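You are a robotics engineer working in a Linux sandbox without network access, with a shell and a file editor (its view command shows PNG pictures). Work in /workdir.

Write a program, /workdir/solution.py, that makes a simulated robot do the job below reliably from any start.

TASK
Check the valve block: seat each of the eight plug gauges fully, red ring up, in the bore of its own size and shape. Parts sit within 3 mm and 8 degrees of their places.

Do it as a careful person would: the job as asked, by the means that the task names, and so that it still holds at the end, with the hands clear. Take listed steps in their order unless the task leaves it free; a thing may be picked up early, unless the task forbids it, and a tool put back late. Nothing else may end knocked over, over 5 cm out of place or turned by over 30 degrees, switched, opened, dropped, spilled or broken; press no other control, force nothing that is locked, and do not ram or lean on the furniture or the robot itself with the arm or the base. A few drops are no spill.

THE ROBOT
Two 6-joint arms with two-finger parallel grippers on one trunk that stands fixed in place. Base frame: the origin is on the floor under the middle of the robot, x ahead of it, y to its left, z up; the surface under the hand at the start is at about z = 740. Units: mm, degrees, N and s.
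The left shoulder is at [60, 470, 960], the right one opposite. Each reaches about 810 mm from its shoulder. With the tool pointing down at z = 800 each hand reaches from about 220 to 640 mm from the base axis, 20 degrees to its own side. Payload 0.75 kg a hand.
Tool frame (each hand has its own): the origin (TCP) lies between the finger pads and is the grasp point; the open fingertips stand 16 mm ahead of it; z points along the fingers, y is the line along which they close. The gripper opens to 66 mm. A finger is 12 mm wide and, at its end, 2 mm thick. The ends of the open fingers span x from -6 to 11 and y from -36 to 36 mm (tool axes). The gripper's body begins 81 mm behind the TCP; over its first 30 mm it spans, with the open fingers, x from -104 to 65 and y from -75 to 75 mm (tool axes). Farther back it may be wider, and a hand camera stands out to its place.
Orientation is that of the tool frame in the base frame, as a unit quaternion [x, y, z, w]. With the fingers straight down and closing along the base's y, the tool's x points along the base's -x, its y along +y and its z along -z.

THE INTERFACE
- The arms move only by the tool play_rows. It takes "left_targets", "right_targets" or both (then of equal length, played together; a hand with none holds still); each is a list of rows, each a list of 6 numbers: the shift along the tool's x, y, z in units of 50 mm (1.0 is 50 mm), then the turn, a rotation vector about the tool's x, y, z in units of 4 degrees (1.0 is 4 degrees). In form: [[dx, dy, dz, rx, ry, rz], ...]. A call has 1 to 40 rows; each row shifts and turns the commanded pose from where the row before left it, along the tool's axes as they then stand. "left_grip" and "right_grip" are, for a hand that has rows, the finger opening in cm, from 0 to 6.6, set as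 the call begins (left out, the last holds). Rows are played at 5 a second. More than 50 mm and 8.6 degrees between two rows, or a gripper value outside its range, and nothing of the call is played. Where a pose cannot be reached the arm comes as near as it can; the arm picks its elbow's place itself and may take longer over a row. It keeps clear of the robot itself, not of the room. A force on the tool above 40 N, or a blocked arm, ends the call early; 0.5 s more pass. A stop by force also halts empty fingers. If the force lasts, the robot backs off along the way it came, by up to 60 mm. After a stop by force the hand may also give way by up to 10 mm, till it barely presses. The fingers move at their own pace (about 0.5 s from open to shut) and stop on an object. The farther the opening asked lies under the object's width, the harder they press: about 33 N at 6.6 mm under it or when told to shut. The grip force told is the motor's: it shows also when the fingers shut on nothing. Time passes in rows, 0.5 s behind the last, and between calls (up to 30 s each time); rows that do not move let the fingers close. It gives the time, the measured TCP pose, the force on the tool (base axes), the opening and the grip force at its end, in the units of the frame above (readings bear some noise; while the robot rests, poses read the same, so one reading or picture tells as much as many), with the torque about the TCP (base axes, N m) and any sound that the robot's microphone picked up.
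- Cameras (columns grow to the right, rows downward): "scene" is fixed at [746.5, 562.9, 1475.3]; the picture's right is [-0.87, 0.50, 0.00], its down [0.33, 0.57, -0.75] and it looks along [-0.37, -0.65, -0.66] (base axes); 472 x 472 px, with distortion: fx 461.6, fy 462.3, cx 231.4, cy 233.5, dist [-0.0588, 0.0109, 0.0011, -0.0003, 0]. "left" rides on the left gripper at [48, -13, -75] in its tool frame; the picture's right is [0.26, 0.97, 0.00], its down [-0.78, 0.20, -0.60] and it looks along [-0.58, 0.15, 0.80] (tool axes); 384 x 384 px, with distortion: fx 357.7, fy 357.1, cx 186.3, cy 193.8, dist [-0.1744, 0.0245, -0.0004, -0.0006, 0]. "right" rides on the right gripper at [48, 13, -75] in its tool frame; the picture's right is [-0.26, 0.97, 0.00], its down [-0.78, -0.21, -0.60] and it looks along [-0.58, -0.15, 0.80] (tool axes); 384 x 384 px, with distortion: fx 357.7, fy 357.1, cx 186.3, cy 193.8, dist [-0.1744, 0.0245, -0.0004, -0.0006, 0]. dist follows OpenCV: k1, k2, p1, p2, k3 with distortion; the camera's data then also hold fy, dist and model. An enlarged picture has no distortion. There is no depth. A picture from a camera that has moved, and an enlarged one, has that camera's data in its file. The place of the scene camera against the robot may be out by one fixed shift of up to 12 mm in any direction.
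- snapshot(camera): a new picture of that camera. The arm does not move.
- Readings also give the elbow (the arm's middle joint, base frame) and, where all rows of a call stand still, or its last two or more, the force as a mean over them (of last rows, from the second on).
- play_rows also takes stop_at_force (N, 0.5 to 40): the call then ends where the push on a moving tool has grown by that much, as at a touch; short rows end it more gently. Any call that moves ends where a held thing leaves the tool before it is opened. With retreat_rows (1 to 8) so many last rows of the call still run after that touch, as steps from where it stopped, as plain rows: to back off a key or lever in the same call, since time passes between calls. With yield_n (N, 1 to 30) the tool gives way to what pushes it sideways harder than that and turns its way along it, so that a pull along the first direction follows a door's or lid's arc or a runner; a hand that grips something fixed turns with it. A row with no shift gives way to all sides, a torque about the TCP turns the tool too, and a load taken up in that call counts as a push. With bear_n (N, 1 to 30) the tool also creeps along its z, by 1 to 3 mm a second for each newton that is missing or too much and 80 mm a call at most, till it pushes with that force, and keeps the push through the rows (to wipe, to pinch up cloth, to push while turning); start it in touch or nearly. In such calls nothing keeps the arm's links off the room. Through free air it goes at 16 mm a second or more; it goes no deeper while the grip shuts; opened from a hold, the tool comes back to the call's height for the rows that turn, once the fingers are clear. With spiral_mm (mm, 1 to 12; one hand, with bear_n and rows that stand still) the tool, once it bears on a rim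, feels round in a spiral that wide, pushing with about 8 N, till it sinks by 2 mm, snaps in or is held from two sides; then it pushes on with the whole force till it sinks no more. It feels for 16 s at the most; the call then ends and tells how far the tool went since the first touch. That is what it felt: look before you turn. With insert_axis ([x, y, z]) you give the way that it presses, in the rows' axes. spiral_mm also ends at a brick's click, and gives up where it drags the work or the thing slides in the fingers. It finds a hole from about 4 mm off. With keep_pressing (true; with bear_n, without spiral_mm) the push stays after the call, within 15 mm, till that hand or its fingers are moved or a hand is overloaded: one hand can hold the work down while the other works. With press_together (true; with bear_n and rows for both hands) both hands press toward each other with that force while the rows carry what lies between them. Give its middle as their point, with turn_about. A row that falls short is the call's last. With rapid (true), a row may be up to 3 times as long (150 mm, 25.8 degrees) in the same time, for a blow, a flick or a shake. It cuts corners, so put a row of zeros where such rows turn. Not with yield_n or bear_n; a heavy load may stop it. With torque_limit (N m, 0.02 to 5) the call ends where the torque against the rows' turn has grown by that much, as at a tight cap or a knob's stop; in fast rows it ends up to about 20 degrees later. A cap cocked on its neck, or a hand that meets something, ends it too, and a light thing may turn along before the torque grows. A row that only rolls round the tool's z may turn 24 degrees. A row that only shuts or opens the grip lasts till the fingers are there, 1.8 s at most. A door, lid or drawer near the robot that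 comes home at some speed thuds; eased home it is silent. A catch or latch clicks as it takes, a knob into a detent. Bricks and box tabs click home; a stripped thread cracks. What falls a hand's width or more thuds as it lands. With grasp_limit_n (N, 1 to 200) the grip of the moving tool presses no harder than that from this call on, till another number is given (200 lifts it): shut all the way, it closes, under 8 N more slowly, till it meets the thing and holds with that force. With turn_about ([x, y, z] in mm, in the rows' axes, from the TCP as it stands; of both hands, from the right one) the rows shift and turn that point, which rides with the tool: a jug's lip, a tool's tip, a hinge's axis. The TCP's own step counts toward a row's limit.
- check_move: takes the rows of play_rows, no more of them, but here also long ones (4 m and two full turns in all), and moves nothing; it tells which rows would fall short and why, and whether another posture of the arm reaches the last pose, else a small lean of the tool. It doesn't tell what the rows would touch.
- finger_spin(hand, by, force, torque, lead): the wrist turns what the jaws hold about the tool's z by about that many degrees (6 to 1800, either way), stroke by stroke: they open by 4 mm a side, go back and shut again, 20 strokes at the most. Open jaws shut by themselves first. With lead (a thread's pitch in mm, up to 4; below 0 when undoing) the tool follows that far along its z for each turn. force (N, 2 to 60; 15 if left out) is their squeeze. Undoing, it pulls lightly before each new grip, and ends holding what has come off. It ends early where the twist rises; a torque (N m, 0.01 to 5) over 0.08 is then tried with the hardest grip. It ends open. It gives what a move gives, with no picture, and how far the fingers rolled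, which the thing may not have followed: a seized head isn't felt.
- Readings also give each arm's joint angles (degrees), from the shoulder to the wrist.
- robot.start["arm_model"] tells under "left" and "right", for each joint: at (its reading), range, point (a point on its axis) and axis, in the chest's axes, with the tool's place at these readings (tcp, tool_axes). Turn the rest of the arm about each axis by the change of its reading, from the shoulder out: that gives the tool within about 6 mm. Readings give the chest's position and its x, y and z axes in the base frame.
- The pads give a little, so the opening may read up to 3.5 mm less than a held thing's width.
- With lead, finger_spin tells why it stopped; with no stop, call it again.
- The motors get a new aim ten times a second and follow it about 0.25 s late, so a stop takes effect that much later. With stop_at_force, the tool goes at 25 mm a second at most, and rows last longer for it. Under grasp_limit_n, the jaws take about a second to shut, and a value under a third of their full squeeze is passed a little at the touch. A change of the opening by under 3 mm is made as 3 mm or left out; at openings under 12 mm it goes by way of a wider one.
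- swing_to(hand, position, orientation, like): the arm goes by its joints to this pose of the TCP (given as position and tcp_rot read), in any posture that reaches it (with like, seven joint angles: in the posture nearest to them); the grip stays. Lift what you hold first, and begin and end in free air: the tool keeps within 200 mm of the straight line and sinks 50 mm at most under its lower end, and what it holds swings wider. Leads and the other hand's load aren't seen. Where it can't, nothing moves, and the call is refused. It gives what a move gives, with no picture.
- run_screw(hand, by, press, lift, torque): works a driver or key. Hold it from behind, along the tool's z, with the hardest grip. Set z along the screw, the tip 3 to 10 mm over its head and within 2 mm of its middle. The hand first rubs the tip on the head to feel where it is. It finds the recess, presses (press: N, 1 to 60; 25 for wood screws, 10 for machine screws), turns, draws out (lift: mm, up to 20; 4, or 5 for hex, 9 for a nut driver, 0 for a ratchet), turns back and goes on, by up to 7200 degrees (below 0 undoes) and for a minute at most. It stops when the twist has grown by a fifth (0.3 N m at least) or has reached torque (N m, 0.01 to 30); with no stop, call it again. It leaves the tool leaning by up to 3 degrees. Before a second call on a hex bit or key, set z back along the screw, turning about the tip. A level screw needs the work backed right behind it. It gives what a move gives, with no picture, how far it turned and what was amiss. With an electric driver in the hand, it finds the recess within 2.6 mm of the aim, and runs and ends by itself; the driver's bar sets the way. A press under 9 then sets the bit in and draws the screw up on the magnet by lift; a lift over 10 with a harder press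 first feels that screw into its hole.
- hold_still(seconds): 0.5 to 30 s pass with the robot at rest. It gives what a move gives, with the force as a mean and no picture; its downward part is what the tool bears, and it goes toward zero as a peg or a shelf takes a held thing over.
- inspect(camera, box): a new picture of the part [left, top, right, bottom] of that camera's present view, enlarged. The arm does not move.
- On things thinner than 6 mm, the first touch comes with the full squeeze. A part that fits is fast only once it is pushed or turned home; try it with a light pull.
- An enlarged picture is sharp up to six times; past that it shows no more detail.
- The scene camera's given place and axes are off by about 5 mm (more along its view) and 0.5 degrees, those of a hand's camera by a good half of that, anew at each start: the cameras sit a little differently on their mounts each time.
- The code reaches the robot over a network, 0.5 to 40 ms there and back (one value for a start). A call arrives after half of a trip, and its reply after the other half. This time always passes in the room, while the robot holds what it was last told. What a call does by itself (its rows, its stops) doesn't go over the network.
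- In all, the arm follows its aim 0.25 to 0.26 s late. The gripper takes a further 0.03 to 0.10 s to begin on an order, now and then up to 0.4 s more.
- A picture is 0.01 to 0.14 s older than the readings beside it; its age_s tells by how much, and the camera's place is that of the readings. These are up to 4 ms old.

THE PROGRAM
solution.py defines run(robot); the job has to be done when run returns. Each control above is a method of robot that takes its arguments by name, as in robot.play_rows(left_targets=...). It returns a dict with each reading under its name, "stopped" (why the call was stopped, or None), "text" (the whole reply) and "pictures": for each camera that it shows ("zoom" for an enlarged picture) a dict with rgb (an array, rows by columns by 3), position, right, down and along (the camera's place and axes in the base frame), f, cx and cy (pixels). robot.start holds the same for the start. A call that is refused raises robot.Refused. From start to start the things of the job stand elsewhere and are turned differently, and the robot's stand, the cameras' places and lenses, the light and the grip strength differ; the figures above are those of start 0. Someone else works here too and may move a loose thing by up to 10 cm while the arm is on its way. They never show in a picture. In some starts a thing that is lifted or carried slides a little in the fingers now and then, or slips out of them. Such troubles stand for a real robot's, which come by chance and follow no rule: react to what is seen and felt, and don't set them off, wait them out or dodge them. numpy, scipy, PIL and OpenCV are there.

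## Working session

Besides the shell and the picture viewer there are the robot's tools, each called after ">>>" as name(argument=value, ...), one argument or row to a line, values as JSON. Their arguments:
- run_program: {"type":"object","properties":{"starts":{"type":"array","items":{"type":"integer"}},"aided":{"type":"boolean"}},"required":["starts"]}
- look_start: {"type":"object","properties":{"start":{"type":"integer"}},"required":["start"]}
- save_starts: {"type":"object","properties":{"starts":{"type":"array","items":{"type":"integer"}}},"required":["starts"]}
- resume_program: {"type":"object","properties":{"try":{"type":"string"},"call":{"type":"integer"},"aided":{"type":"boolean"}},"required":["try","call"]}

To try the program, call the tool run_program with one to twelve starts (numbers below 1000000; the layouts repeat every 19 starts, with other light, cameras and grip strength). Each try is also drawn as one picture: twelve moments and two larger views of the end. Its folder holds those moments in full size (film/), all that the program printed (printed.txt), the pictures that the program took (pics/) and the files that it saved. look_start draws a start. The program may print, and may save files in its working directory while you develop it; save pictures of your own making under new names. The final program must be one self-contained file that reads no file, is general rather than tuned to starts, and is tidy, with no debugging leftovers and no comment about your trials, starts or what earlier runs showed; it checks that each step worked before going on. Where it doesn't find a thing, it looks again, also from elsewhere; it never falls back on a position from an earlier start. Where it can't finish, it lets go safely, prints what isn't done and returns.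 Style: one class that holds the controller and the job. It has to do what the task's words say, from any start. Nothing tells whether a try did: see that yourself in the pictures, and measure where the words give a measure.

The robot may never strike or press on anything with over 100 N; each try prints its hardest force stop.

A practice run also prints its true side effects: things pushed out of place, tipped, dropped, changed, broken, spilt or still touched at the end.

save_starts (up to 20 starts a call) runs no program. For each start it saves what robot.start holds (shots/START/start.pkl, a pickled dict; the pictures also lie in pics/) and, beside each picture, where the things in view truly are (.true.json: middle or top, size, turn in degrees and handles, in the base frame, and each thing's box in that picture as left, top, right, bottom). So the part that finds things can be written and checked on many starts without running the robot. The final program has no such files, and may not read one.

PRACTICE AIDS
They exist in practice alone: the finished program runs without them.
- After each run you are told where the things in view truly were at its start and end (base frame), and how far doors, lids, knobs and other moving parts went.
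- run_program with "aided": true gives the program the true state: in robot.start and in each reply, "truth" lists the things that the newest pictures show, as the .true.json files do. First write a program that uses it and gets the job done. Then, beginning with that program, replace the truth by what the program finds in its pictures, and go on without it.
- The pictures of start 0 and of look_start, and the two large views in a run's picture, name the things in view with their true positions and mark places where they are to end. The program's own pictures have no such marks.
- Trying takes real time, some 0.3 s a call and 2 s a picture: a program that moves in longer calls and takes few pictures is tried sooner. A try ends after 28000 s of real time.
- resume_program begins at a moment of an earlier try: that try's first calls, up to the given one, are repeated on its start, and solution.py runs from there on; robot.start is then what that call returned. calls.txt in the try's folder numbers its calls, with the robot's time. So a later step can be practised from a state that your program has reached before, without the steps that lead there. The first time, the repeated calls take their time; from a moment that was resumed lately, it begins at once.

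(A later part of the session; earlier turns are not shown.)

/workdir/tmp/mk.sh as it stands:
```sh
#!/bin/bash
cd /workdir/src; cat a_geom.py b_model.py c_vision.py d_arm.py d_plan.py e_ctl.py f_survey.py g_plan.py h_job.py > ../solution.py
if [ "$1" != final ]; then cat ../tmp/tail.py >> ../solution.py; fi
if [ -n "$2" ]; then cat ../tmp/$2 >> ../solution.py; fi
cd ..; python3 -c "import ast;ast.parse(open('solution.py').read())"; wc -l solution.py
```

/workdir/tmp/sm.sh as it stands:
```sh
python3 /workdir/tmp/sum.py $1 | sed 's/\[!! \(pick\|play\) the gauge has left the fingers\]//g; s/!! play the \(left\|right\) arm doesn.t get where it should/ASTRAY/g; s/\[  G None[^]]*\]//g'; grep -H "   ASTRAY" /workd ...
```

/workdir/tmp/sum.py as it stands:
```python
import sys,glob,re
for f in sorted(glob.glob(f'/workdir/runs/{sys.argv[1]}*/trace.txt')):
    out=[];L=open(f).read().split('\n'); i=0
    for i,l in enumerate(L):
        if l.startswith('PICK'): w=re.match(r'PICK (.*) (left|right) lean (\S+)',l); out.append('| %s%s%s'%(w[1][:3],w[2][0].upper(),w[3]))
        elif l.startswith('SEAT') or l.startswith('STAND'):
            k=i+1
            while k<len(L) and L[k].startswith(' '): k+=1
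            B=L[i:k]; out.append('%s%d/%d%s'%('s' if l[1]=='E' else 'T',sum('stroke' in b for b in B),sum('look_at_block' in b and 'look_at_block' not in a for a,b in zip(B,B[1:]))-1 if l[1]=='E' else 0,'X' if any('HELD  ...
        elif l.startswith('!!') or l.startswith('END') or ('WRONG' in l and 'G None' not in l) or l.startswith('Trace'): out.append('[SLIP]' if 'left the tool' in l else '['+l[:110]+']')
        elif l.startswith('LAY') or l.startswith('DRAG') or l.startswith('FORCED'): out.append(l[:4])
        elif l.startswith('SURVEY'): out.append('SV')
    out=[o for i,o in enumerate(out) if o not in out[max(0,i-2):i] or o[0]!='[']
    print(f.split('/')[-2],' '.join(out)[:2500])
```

>>> run_program(
  starts=[59,60,61,62],
  aided=true,
)

```text
start 59: the program ran to its end; ended at 550 s after 611 calls; force stops 0; side effects: none; picture: runs/043_start59/film.png
truly, at the start (base frame, mm): square plug gauge middle [359.0, 18.0, 781.0], turned 136.0 degrees; small round plug gauge middle [433.0, 222.0, 781.0], turned -54.0 degrees; triangle plug gauge middle [314.0, 104.0, 781.0], turned 8.0 degrees; large round plug gauge middle [347.0, -78.0, 781.0], turned 60.0 degrees; medium round plug gauge middle [599.0, -217.0, 781.0], turned -86.0 degrees; flat plug gauge middle [292.0, 11.0, 781.0], turned 73.0 degrees; hexagon plug gauge middle [598.0, -57.0, 781.0], turned 22.0 degrees; half round plug gauge middle [558.0, 13.0, 781.0], turned -43.0 degrees; gauge holder middle [458.0, 143.0, 748.0], turned -90.0 degrees; valve block middle [448.0, -12.0, 753.0], turned -90.0 degrees; gauge holder middle [458.0, -167.0, 748.0], turned -90.0 degrees; brown mailer right inner wall middle [390.0, 370.0, 741.0], turned to 0.0 degrees (shut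 90.0, open 0.0); brown mailer right wall top middle [390.0, 397.0, 741.0], turned to 0.0 degrees (shut 90.0, open 0.0); gauge block case middle [553.0, 328.0, 752.0], turned -4.0 degrees; brown mailer right outer wall middle [390.0, 425.0, 741.0], turned to -0.0 degrees (shut 90.0, open 0.0); brown mailer right front ear middle [314.0, 430.0, 741.0], turned to -0.0 degrees (shut 90.0, open 0.0)
truly, at the end (base frame, mm): square plug gauge middle [471.0, -81.0, 789.0], turned 120.0 degrees; small round plug gauge middle [425.0, -35.0, 789.0], turned 29.0 degrees; triangle plug gauge middle [471.0, 57.0, 789.0], turned 70.0 degrees; large round plug gauge middle [425.0, 57.0, 789.0], turned 75.0 degrees; medium round plug gauge middle [471.0, -35.0, 789.0], turned -63.0 degrees; flat plug gauge middle [425.0, 11.0, 789.0], turned 145.0 degrees; hexagon plug gauge middle [425.0, -81.0, 789.0], turned 50.0 degrees; half round plug gauge middle [471.0, 11.0, 789.0], turned 55.0 degrees; brown mailer front wall middle [313.0, 538.0, 741.0], turned to 0.0 degrees (shut 90.0, open 0.0); brown mailer left front ear middle [314.0, 646.0, 741.0], turned to -0.0 degrees (shut 90.0, open 0.0); brown mailer middle [390.0, 538.0, 741.0], turned -90.0 degrees; brown mailer left outer wall middle [390.0, 651.0, 741.0], turned to -0.0 degrees (shut 90.0, open 0.0); brown mailer right front ear middle [314.0, 430.0, 741.0], turned to -0.0 degrees (shut 90.0, open 0.0); brown mailer left wall top middle [390.0, 679.0, 741.0], turned to 0.0 degrees (shut 90.0, open 0.0); brown mailer back wall middle [467.0, 538.0, 741.0], turned to -0.0 degrees (shut 90.0, open 0.0); brown mailer left inner wall middle [390.0, 706.0, 741.0], turned to 0.0 degrees (shut 90.0, open 0.0)
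truly, parts that move: brown mailer right inner wall turns from 90 (shut) to 0 (open) degrees: 0 at the start, 0 to 0 on the way, 0 at the end; brown mailer right wall top turns from 90 (shut) to 0 (open) degrees: 0 at the start, 0 to 0 on the way, 0 at the end; brown mailer right outer wall turns from 90 (shut) to 0 (open) degrees: -0 at the start, -0 to -0 on the way, -0 at the end; brown mailer right front ear turns from 90 (shut) to 0 (open) degrees: -0 at the start, -0 to -0 on the way, -0 at the end; brown mailer front wall turns from 90 (shut) to 0 (open) degrees: 0 at the start, 0 to 0 on the way, 0 at the end; brown mailer left outer wall turns from 90 (shut) to 0 (open) degrees: -0 at the start, -0 to -0 on the way, -0 at the end; brown mailer back wall turns from 90 (shut) to 0 (open) degrees: -0 at the start, -0 to -0 on the way, -0 at the end; brown mailer left inner wall turns from 90 (shut) to 0 (open) degrees: 0 at the start, 0 to 0 on the way, 0 at the end
Looking again: a gauge isn't where it was
Looking again: the block isn't where it was
All eight gauges are seated.
END t=550 c=611 pictures 262 cpu 46

start 60: the program ran to its end; ended at 520 s after 513 calls; force stops 0; side effects: none; picture: runs/043_start60/film.png
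truly, at the start (base frame, mm): square plug gauge middle [488.0, 127.0, 781.0], turned -151.0 degrees; small round plug gauge middle [649.0, -124.0, 781.0], turned -15.0 degrees; triangle plug gauge middle [301.0, -97.0, 781.0], turned -109.0 degrees; large round plug gauge middle [562.0, -164.0, 781.0], turned 12.0 degrees; medium round plug gauge middle [328.0, -327.0, 781.0], turned -97.0 degrees; flat plug gauge middle [502.0, -81.0, 781.0], turned -65.0 degrees; hexagon plug gauge middle [491.0, -335.0, 781.0], turned 52.0 degrees; half round plug gauge middle [511.0, -200.0, 781.0], turned -137.0 degrees; gauge holder middle [408.0, 43.0, 748.0], turned -90.0 degrees; valve block middle [398.0, -112.0, 753.0], turned -90.0 degrees; gauge block case middle [503.0, 228.0, 752.0], turned -4.0 degrees; brown mailer right inner wall middle [340.0, 270.0, 741.0], turned to 0.0 degrees (shut 90.0, open 0.0); brown mailer right wall top middle [340.0, 297.0, 741.0], turned to 0.0 degrees (shut 90.0, open 0.0); gauge holder middle [408.0, -267.0, 748.0], turned -90.0 degrees; brown mailer right outer wall middle [340.0, 325.0, 741.0], turned to -0.0 degrees (shut 90.0, open 0.0); brown mailer right front ear middle [264.0, 330.0, 741.0], turned to -0.0 degrees (shut 90.0, open 0.0)
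truly, at the end (base frame, mm): square plug gauge middle [421.0, -181.0, 789.0], turned 120.0 degrees; small round plug gauge middle [375.0, -135.0, 789.0], turned -49.0 degrees; triangle plug gauge middle [421.0, -43.0, 789.0], turned 70.0 degrees; large round plug gauge middle [375.0, -43.0, 789.0], turned 26.0 degrees; medium round plug gauge middle [421.0, -135.0, 789.0], turned -169.0 degrees; flat plug gauge middle [375.0, -89.0, 789.0], turned -35.0 degrees; hexagon plug gauge middle [375.0, -181.0, 789.0], turned 170.0 degrees; half round plug gauge middle [421.0, -89.0, 789.0], turned 55.0 degrees; brown mailer front wall middle [263.0, 438.0, 741.0], turned to 0.0 degrees (shut 90.0, open 0.0); brown mailer right front ear middle [264.0, 330.0, 741.0], turned to -0.0 degrees (shut 90.0, open 0.0); brown mailer right outer wall middle [340.0, 325.0, 741.0], turned to -0.0 degrees (shut 90.0, open 0.0); brown mailer right wall top middle [340.0, 297.0, 741.0], turned to 0.0 degrees (shut 90.0, open 0.0); brown mailer right inner wall middle [340.0, 270.0, 741.0], turned to 0.0 degrees (shut 90.0, open 0.0); gauge holder middle [408.0, -267.0, 748.0], turned -90.0 degrees
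truly, parts that move: brown mailer right inner wall turns from 90 (shut) to 0 (open) degrees: 0 at the start, 0 to 0 on the way, 0 at the end; brown mailer right wall top turns from 90 (shut) to 0 (open) degrees: 0 at the start, 0 to 0 on the way, 0 at the end; brown mailer right outer wall turns from 90 (shut) to 0 (open) degrees: -0 at the start, -0 to -0 on the way, -0 at the end; brown mailer right front ear turns from 90 (shut) to 0 (open) degrees: -0 at the start, -0 to -0 on the way, -0 at the end; brown mailer front wall turns from 90 (shut) to 0 (open) degrees: 0 at the start, 0 to 0 on the way, 0 at the end; brown mailer tuck flap turns from 90 (shut) to 0 (open) degrees: -0 at the start, -0 to -0 on the way, -0 at the end; brown mailer back wall turns from 90 (shut) to 0 (open) degrees: -0 at the start, -0 to -0 on the way, -0 at the end; brown mailer lid turns from 90 (shut) to 0 (open) degrees: -0 at the start, -0 to -0 on the way, -0 at the end
Looking again: a gauge isn't where it was
Looking again: a gauge isn't where it was
All eight gauges are seated.
END t=520 c=513 pictures 241 cpu 86

start 61: the program ran to its end; ended at 442 s after 467 calls; force stops 0; side effects: none; picture: runs/043_start61/film.png
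truly, at the start (base frame, mm): square plug gauge middle [357.0, 288.0, 781.0], turned -26.0 degrees; small round plug gauge middle [419.0, 269.0, 781.0], turned -18.0 degrees; triangle plug gauge middle [523.0, 55.0, 781.0], turned 15.0 degrees; large round plug gauge middle [292.0, 270.0, 781.0], turned -113.0 degrees; medium round plug gauge middle [339.0, -183.0, 781.0], turned 39.0 degrees; flat plug gauge middle [238.0, -29.0, 781.0], turned -138.0 degrees; hexagon plug gauge middle [524.0, -50.0, 781.0], turned -12.0 degrees; half round plug gauge middle [597.0, 91.0, 781.0], turned 102.0 degrees; gauge holder middle [408.0, 193.0, 748.0], turned -90.0 degrees; valve block middle [398.0, 38.0, 753.0], turned -90.0 degrees; gauge holder middle [408.0, -117.0, 748.0], turned -90.0 degrees; gauge block case middle [503.0, 378.0, 752.0], turned -4.0 degrees; brown mailer right inner wall middle [340.0, 420.0, 741.0], turned to 0.0 degrees (shut 90.0, open 0.0); brown mailer right wall top middle [340.0, 447.0, 741.0], turned to 0.0 degrees (shut 90.0, open 0.0); brown mailer right outer wall middle [340.0, 475.0, 741.0], turned to -0.0 degrees (shut 90.0, open 0.0); brown mailer right back ear middle [415.0, 481.0, 741.0], turned to 0.0 degrees (shut 90.0, open 0.0)
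truly, at the end (base frame, mm): square plug gauge middle [421.0, -31.0, 789.0], turned -60.0 degrees; small round plug gauge middle [375.0, 15.0, 789.0], turned -178.0 degrees; triangle plug gauge middle [421.0, 107.0, 789.0], turned -50.0 degrees; large round plug gauge middle [375.0, 107.0, 789.0], turned -130.0 degrees; medium round plug gauge middle [421.0, 15.0, 789.0], turned 59.0 degrees; flat plug gauge middle [375.0, 61.0, 789.0], turned -34.0 degrees; hexagon plug gauge middle [375.0, -31.0, 789.0], turned -10.0 degrees; half round plug gauge middle [421.0, 61.0, 789.0], turned 55.0 degrees; brown mailer middle [340.0, 588.0, 741.0], turned -90.0 degrees; brown mailer front wall middle [263.0, 588.0, 741.0], turned to 0.0 degrees (shut 90.0, open 0.0); brown mailer right front ear middle [264.0, 481.0, 741.0], turned to -0.0 degrees (shut 90.0, open 0.0); brown mailer right outer wall middle [340.0, 475.0, 741.0], turned to -0.0 degrees (shut 90.0, open 0.0); brown mailer right wall top middle [340.0, 447.0, 741.0], turned to 0.0 degrees (shut 90.0, open 0.0); brown mailer right back ear middle [415.0, 481.0, 741.0], turned to 0.0 degrees (shut 90.0, open 0.0); brown mailer right inner wall middle [340.0, 420.0, 741.0], turned to 0.0 degrees (shut 90.0, open 0.0); brown mailer lid middle [492.0, 588.0, 741.0], turned to -0.0 degrees (shut 90.0, open 0.0)
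truly, parts that move: brown mailer right inner wall turns from 90 (shut) to 0 (open) degrees: 0 at the start, 0 to 0 on the way, 0 at the end; brown mailer right wall top turns from 90 (shut) to 0 (open) degrees: 0 at the start, 0 to 0 on the way, 0 at the end; brown mailer right outer wall turns from 90 (shut) to 0 (open) degrees: -0 at the start, -0 to -0 on the way, -0 at the end; brown mailer right back ear turns from 90 (shut) to 0 (open) degrees: 0 at the start, 0 to 0 on the way, 0 at the end; brown mailer front wall turns from 90 (shut) to 0 (open) degrees: 0 at the start, 0 to 0 on the way, 0 at the end; brown mailer right front ear turns from 90 (shut) to 0 (open) degrees: -0 at the start, -0 to -0 on the way, -0 at the end; brown mailer lid turns from 90 (shut) to 0 (open) degrees: -0 at the start, -0 to -0 on the way, -0 at the end; brown mailer back wall turns from 90 (shut) to 0 (open) degrees: -0 at the start, -0 to -0 on the way, -0 at the end
Looking again: the block isn't where it was
Looking again: a gauge isn't where it was
All eight gauges are seated.
END t=441 c=467 pictures 227 cpu 39

start 62: the program ran to its end; ended at 588 s after 603 calls; force stops 0; side effects: none; picture: runs/043_start62/film.png
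truly, at the start (base frame, mm): square plug gauge middle [570.0, 81.0, 781.0], turned 32.0 degrees; small round plug gauge middle [311.0, -100.0, 781.0], turned -91.0 degrees; triangle plug gauge middle [319.0, 67.0, 781.0], turned -86.0 degrees; large round plug gauge middle [657.0, 10.0, 781.0], turned 13.0 degrees; medium round plug gauge middle [280.0, -141.0, 781.0], turned -168.0 degrees; flat plug gauge middle [628.0, -270.0, 781.0], turned -53.0 degrees; hexagon plug gauge middle [472.0, -377.0, 781.0], turned -11.0 degrees; half round plug gauge middle [557.0, -172.0, 781.0], turned -146.0 degrees; gauge holder middle [458.0, -317.0, 748.0], turned -90.0 degrees; gauge holder middle [458.0, -7.0, 748.0], turned -90.0 degrees; valve block middle [448.0, -162.0, 753.0], turned -90.0 degrees; brown mailer right inner wall middle [390.0, 220.0, 741.0], turned to 0.0 degrees (shut 90.0, open 0.0); brown mailer right wall top middle [390.0, 247.0, 741.0], turned to 0.0 degrees (shut 90.0, open 0.0); brown mailer right outer wall middle [390.0, 275.0, 741.0], turned to -0.0 degrees (shut 90.0, open 0.0); gauge block case middle [553.0, 178.0, 752.0], turned -4.0 degrees; brown mailer right front ear middle [314.0, 280.0, 741.0], turned to -0.0 degrees (shut 90.0, open 0.0)
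truly, at the end (base frame, mm): square plug gauge middle [471.0, -231.0, 789.0], turned 31.0 degrees; small round plug gauge middle [425.0, -185.0, 789.0], turned 150.0 degrees; triangle plug gauge middle [471.0, -93.0, 789.0], turned -50.0 degrees; large round plug gauge middle [425.0, -93.0, 789.0], turned 145.0 degrees; medium round plug gauge middle [471.0, -185.0, 789.0], turned -174.0 degrees; flat plug gauge middle [425.0, -139.0, 789.0], turned -35.0 degrees; hexagon plug gauge middle [425.0, -231.0, 789.0], turned -10.0 degrees; half round plug gauge middle [471.0, -139.0, 789.0], turned 55.0 degrees; brown mailer front wall middle [313.0, 388.0, 741.0], turned to 0.0 degrees (shut 90.0, open 0.0); brown mailer middle [390.0, 388.0, 741.0], turned -90.0 degrees; brown mailer back wall middle [467.0, 388.0, 741.0], turned to -0.0 degrees (shut 90.0, open 0.0); gauge holder middle [458.0, -317.0, 748.0], turned -90.0 degrees; brown mailer right front ear middle [314.0, 280.0, 741.0], turned to -0.0 degrees (shut 90.0, open 0.0); brown mailer lid middle [542.0, 388.0, 741.0], turned to -0.0 degrees (shut 90.0, open 0.0); brown mailer right outer wall middle [390.0, 275.0, 741.0], turned to -0.0 degrees (shut 90.0, open 0.0); brown mailer right back ear middle [466.0, 280.0, 741.0], turned to 0.0 degrees (shut 90.0, open 0.0)
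truly, parts that move: brown mailer right inner wall turns from 90 (shut) to 0 (open) degrees: 0 at the start, 0 to 0 on the way, 0 at the end; brown mailer right wall top turns from 90 (shut) to 0 (open) degrees: 0 at the start, 0 to 0 on the way, 0 at the end; brown mailer right outer wall turns from 90 (shut) to 0 (open) degrees: -0 at the start, -0 to -0 on the way, -0 at the end; brown mailer right front ear turns from 90 (shut) to 0 (open) degrees: -0 at the start, -0 to -0 on the way, -0 at the end; brown mailer front wall turns from 90 (shut) to 0 (open) degrees: 0 at the start, 0 to 0 on the way, 0 at the end; brown mailer back wall turns from 90 (shut) to 0 (open) degrees: -0 at the start, -0 to -0 on the way, -0 at the end; brown mailer lid turns from 90 (shut) to 0 (open) degrees: -0 at the start, -0 to -0 on the way, -0 at the end; brown mailer right back ear turns from 90 (shut) to 0 (open) degrees: 0 at the start, 0 to 0 on the way, 0 at the end
Looking again: the block isn't where it was
Looking again: a gauge isn't where it was
Looking again: a gauge isn't where it was
Looking again: a gauge isn't where it was
All eight gauges are seated.
END t=587 c=603 pictures 277 cpu 89
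```

```bash
cd /workdir/tmp; ./sm.sh 043; grep -h "FORCED" ../runs/043*/trace.txt; grep -A14 "FORCED gauge" ../runs/043_start62/trace.txt | grep -v "rate_k\|add_g" | cut -c1-130 | head -50
```

```text
043_start59 SV | halL37 FORC [!! look_at_gauge a gauge isn't where it was] SV | halL37 FORC | halL37 T2/0 | halL20 s3/1 | medR20 s4/1 | hexR30 s3/1 | triL15 s5/2 | smaL25 FORC s2/1 | flaL20 s4/2 | squR20 FORC s0/0 [!! look_at_block the block isn't where it was] SV s7/2 | larL25 s9/4 SV [END t=550 c=611 pictures 262 cpu 46]
043_start60 SV | triR15 FORC [!! look_at_gauge a gauge isn't where it was] SV | triR15 FORC [!! look_at_gauge a gauge isn't where it was] SV | triR15 FORC | triR15 s4/2 | halR0 FORC | halR0 s2/1 | medR5 s3/1 | larR20 s3/1 | flaR20 s2/1 | hexR5 s2/1 | squL10 T2/0 | squR0 s2/1 | smaR30 s3/1 SV [END t=520 c=513 pictures 241 cpu 86]
043_start61 SV | squL20 FORC s0/0 [!! look_at_block the block isn't where it was] SV s4/2 | medR20 s3/1 | halL25 FORC | halL25 s2/1 | flaL15 s3/1 | larL5 s2/1 | smaL20 FORC | smaL20 FORC [!! look_at_gauge a gauge isn't where it was] SV | hexR25 s3/2 | triL25 s2/1 | smaL20 s2/1 SV [END t=441 c=467 pictures 227 cpu 39]
043_start62 SV | halR20 FORC s0/0 [!! look_at_block the block isn't where it was] SV s3/1 | flaR20 s2/1 | triR20 FORC [!! look_at_gauge a gauge isn't where it was] SV | smaR5 s2/1 | medR0 s2/1 | triR20 FORC [!! look_at_gauge a gauge isn't where it was] SV | triR20 s6/3 | hexR5 s2/1 | squL37 T2/0 | squR0 s3/1 | larL56 FORC [!! look_at_gauge a gauge isn't where it was] SV | larL56 T2/0 | larR20 s2/1 SV [END t=587 c=603 pictures 277 cpu 89]
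FORCED gauge move [48.4 -8.5  0. ] 38.25950189428687
FORCED gauge move [ 9.4 -6.6  0. ] -30.320586524664435
FORCED gauge move [-7.8 17.9  0. ] 35.67874155083379
FORCED block move [66.2 36.   0. ] 3.0936007770048164
FORCED gauge move [24.5 52.4  0. ] -33.79516023649398
FORCED gauge move [ 13.3 -44.3   0. ] 27.420221500962995
FORCED gauge move [-11.1 -25.    0. ] 26.819031265423405
FORCED gauge move [ 1.2 26.8  0. ] 32.90840328029054
FORCED block move [32.3 13.7  0. ] -7.330329830800583
FORCED gauge move [-19.1 -11.4   0. ] -36.4181524265884
FORCED gauge move [-30.1  14.9   0. ] -27.91718147125777
FORCED gauge move [34.8 24.1  0. ] 37.8090052745783
FORCED block move [ -6.  -21.2   0. ] 11.102984646054786
FORCED gauge move [41.4 24.1  0. ] 32.048222918235766
FORCED gauge move [-8.3 41.9  0. ] 25.735891729017354
FORCED gauge move [ -8.8 -35.    0. ] 25.851932808054343
FORCED gauge move [41.4 24.1  0. ] 32.048222918235766
    play 152 9 free  OFF [ 5.6  1.8 -1.6 -0.2 -0.  -1.2] q [ 68.9  36.6  75.9 -11.   51.1  40.7] 
    #134 look_at_gauge None n105 s0.22 c0.22 [ -0.9   8.3 -19.5   0.7  -0.4  -0. ]
!! look_at_gauge a gauge isn't where it was
SURVEY t=152 c=153
    #135 find_block block n666 s0.73 c0.00 [-1.3 -0.9  0.1 -0.1 -0.2 -0. ]
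    #136 sits half round n226 s0.65 c0.80 [ 1.1  1.   1.  -0.2  0.2 -0.8]
    #137 sits flat n260 s0.62 c0.79 [-0.7 -0.8  0.8  0.1 -0.1 -0.1]
--
FORCED gauge move [-8.3 41.9  0. ] 25.735891729017354
    #204 look_at_gauge None n104 s0.05 c0.05 [ 1.1  0.4  0.   0.2 -0.7 -0. ]
!! look_at_gauge a gauge isn't where it was
SURVEY t=250 c=256
    #205 find_block block n551 s0.71 c0.00 [-1.3 -1.   0.1 -0.1 -0.2 -0. ]
    #206 sits half round n224 s0.67 c0.80 [ 1.3  0.9  1.4 -0.2  0.1  0.2]
    #207 sits flat n259 s0.61 c0.76 [-0.9 -0.6  1.3  0.1 -0.1 -0.9]
    #208 sits medium round n198 s0.67 c0.82 [-1.4 -0.2  0.8  0.1 -0.2  0. ]
    #209 sits small round n196 s0.70 c0.79 [ 0.8 -0.8  0.5  0.2  0.1 -0. ]
--
FORCED gauge move [ -8.8 -35.    0. ] 25.851932808054343
    #306 look_at_gauge None n118 s0.05 c0.05 [ 6.9  1.8 -2.4  0.7  1.   0. ]
!! look_at_gauge a gauge isn't where it was
SURVEY t=477 c=481
    #307 find_block block n438 s0.66 c0.00 [-1.3 -1.1 -0.3 -0.1 -0.2 -0. ]
    #308 sits half round n189 s0.74 c0.80 [ 1.3  0.8  1.6 -0.2  0.2  0.5]
    #309 sits flat n259 s0.61 c0.76 [-0.9 -0.7  1.3  0.1 -0.1 -0.9]
    #310 sits medium round n199 s0.72 c0.81 [-1.4 -0.1  1.1 -0.  -0.2  0. ]
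    #311 sits small round n194 s0.74 c0.80 [ 0.4 -0.9  1.   0.3  0.1 -0. ]
    #312 sits hexagon n220 s0.70 c0.79 [-1.2  0.3  0.4 -0.1 -0.2 -0.1]
    #313 sits square n206 s0.68 c0.80 [ 0.5 -1.   0.7  0.2  0.1  0.5]
    #314 sits triangle n234 s0.71 c0.80 [-0.2 -1.4  2.2  0.2 -0.1  0. ]
```

```bash
cd /workdir/tmp; ./mk.sh dev
```

```text
1628 solution.py
```

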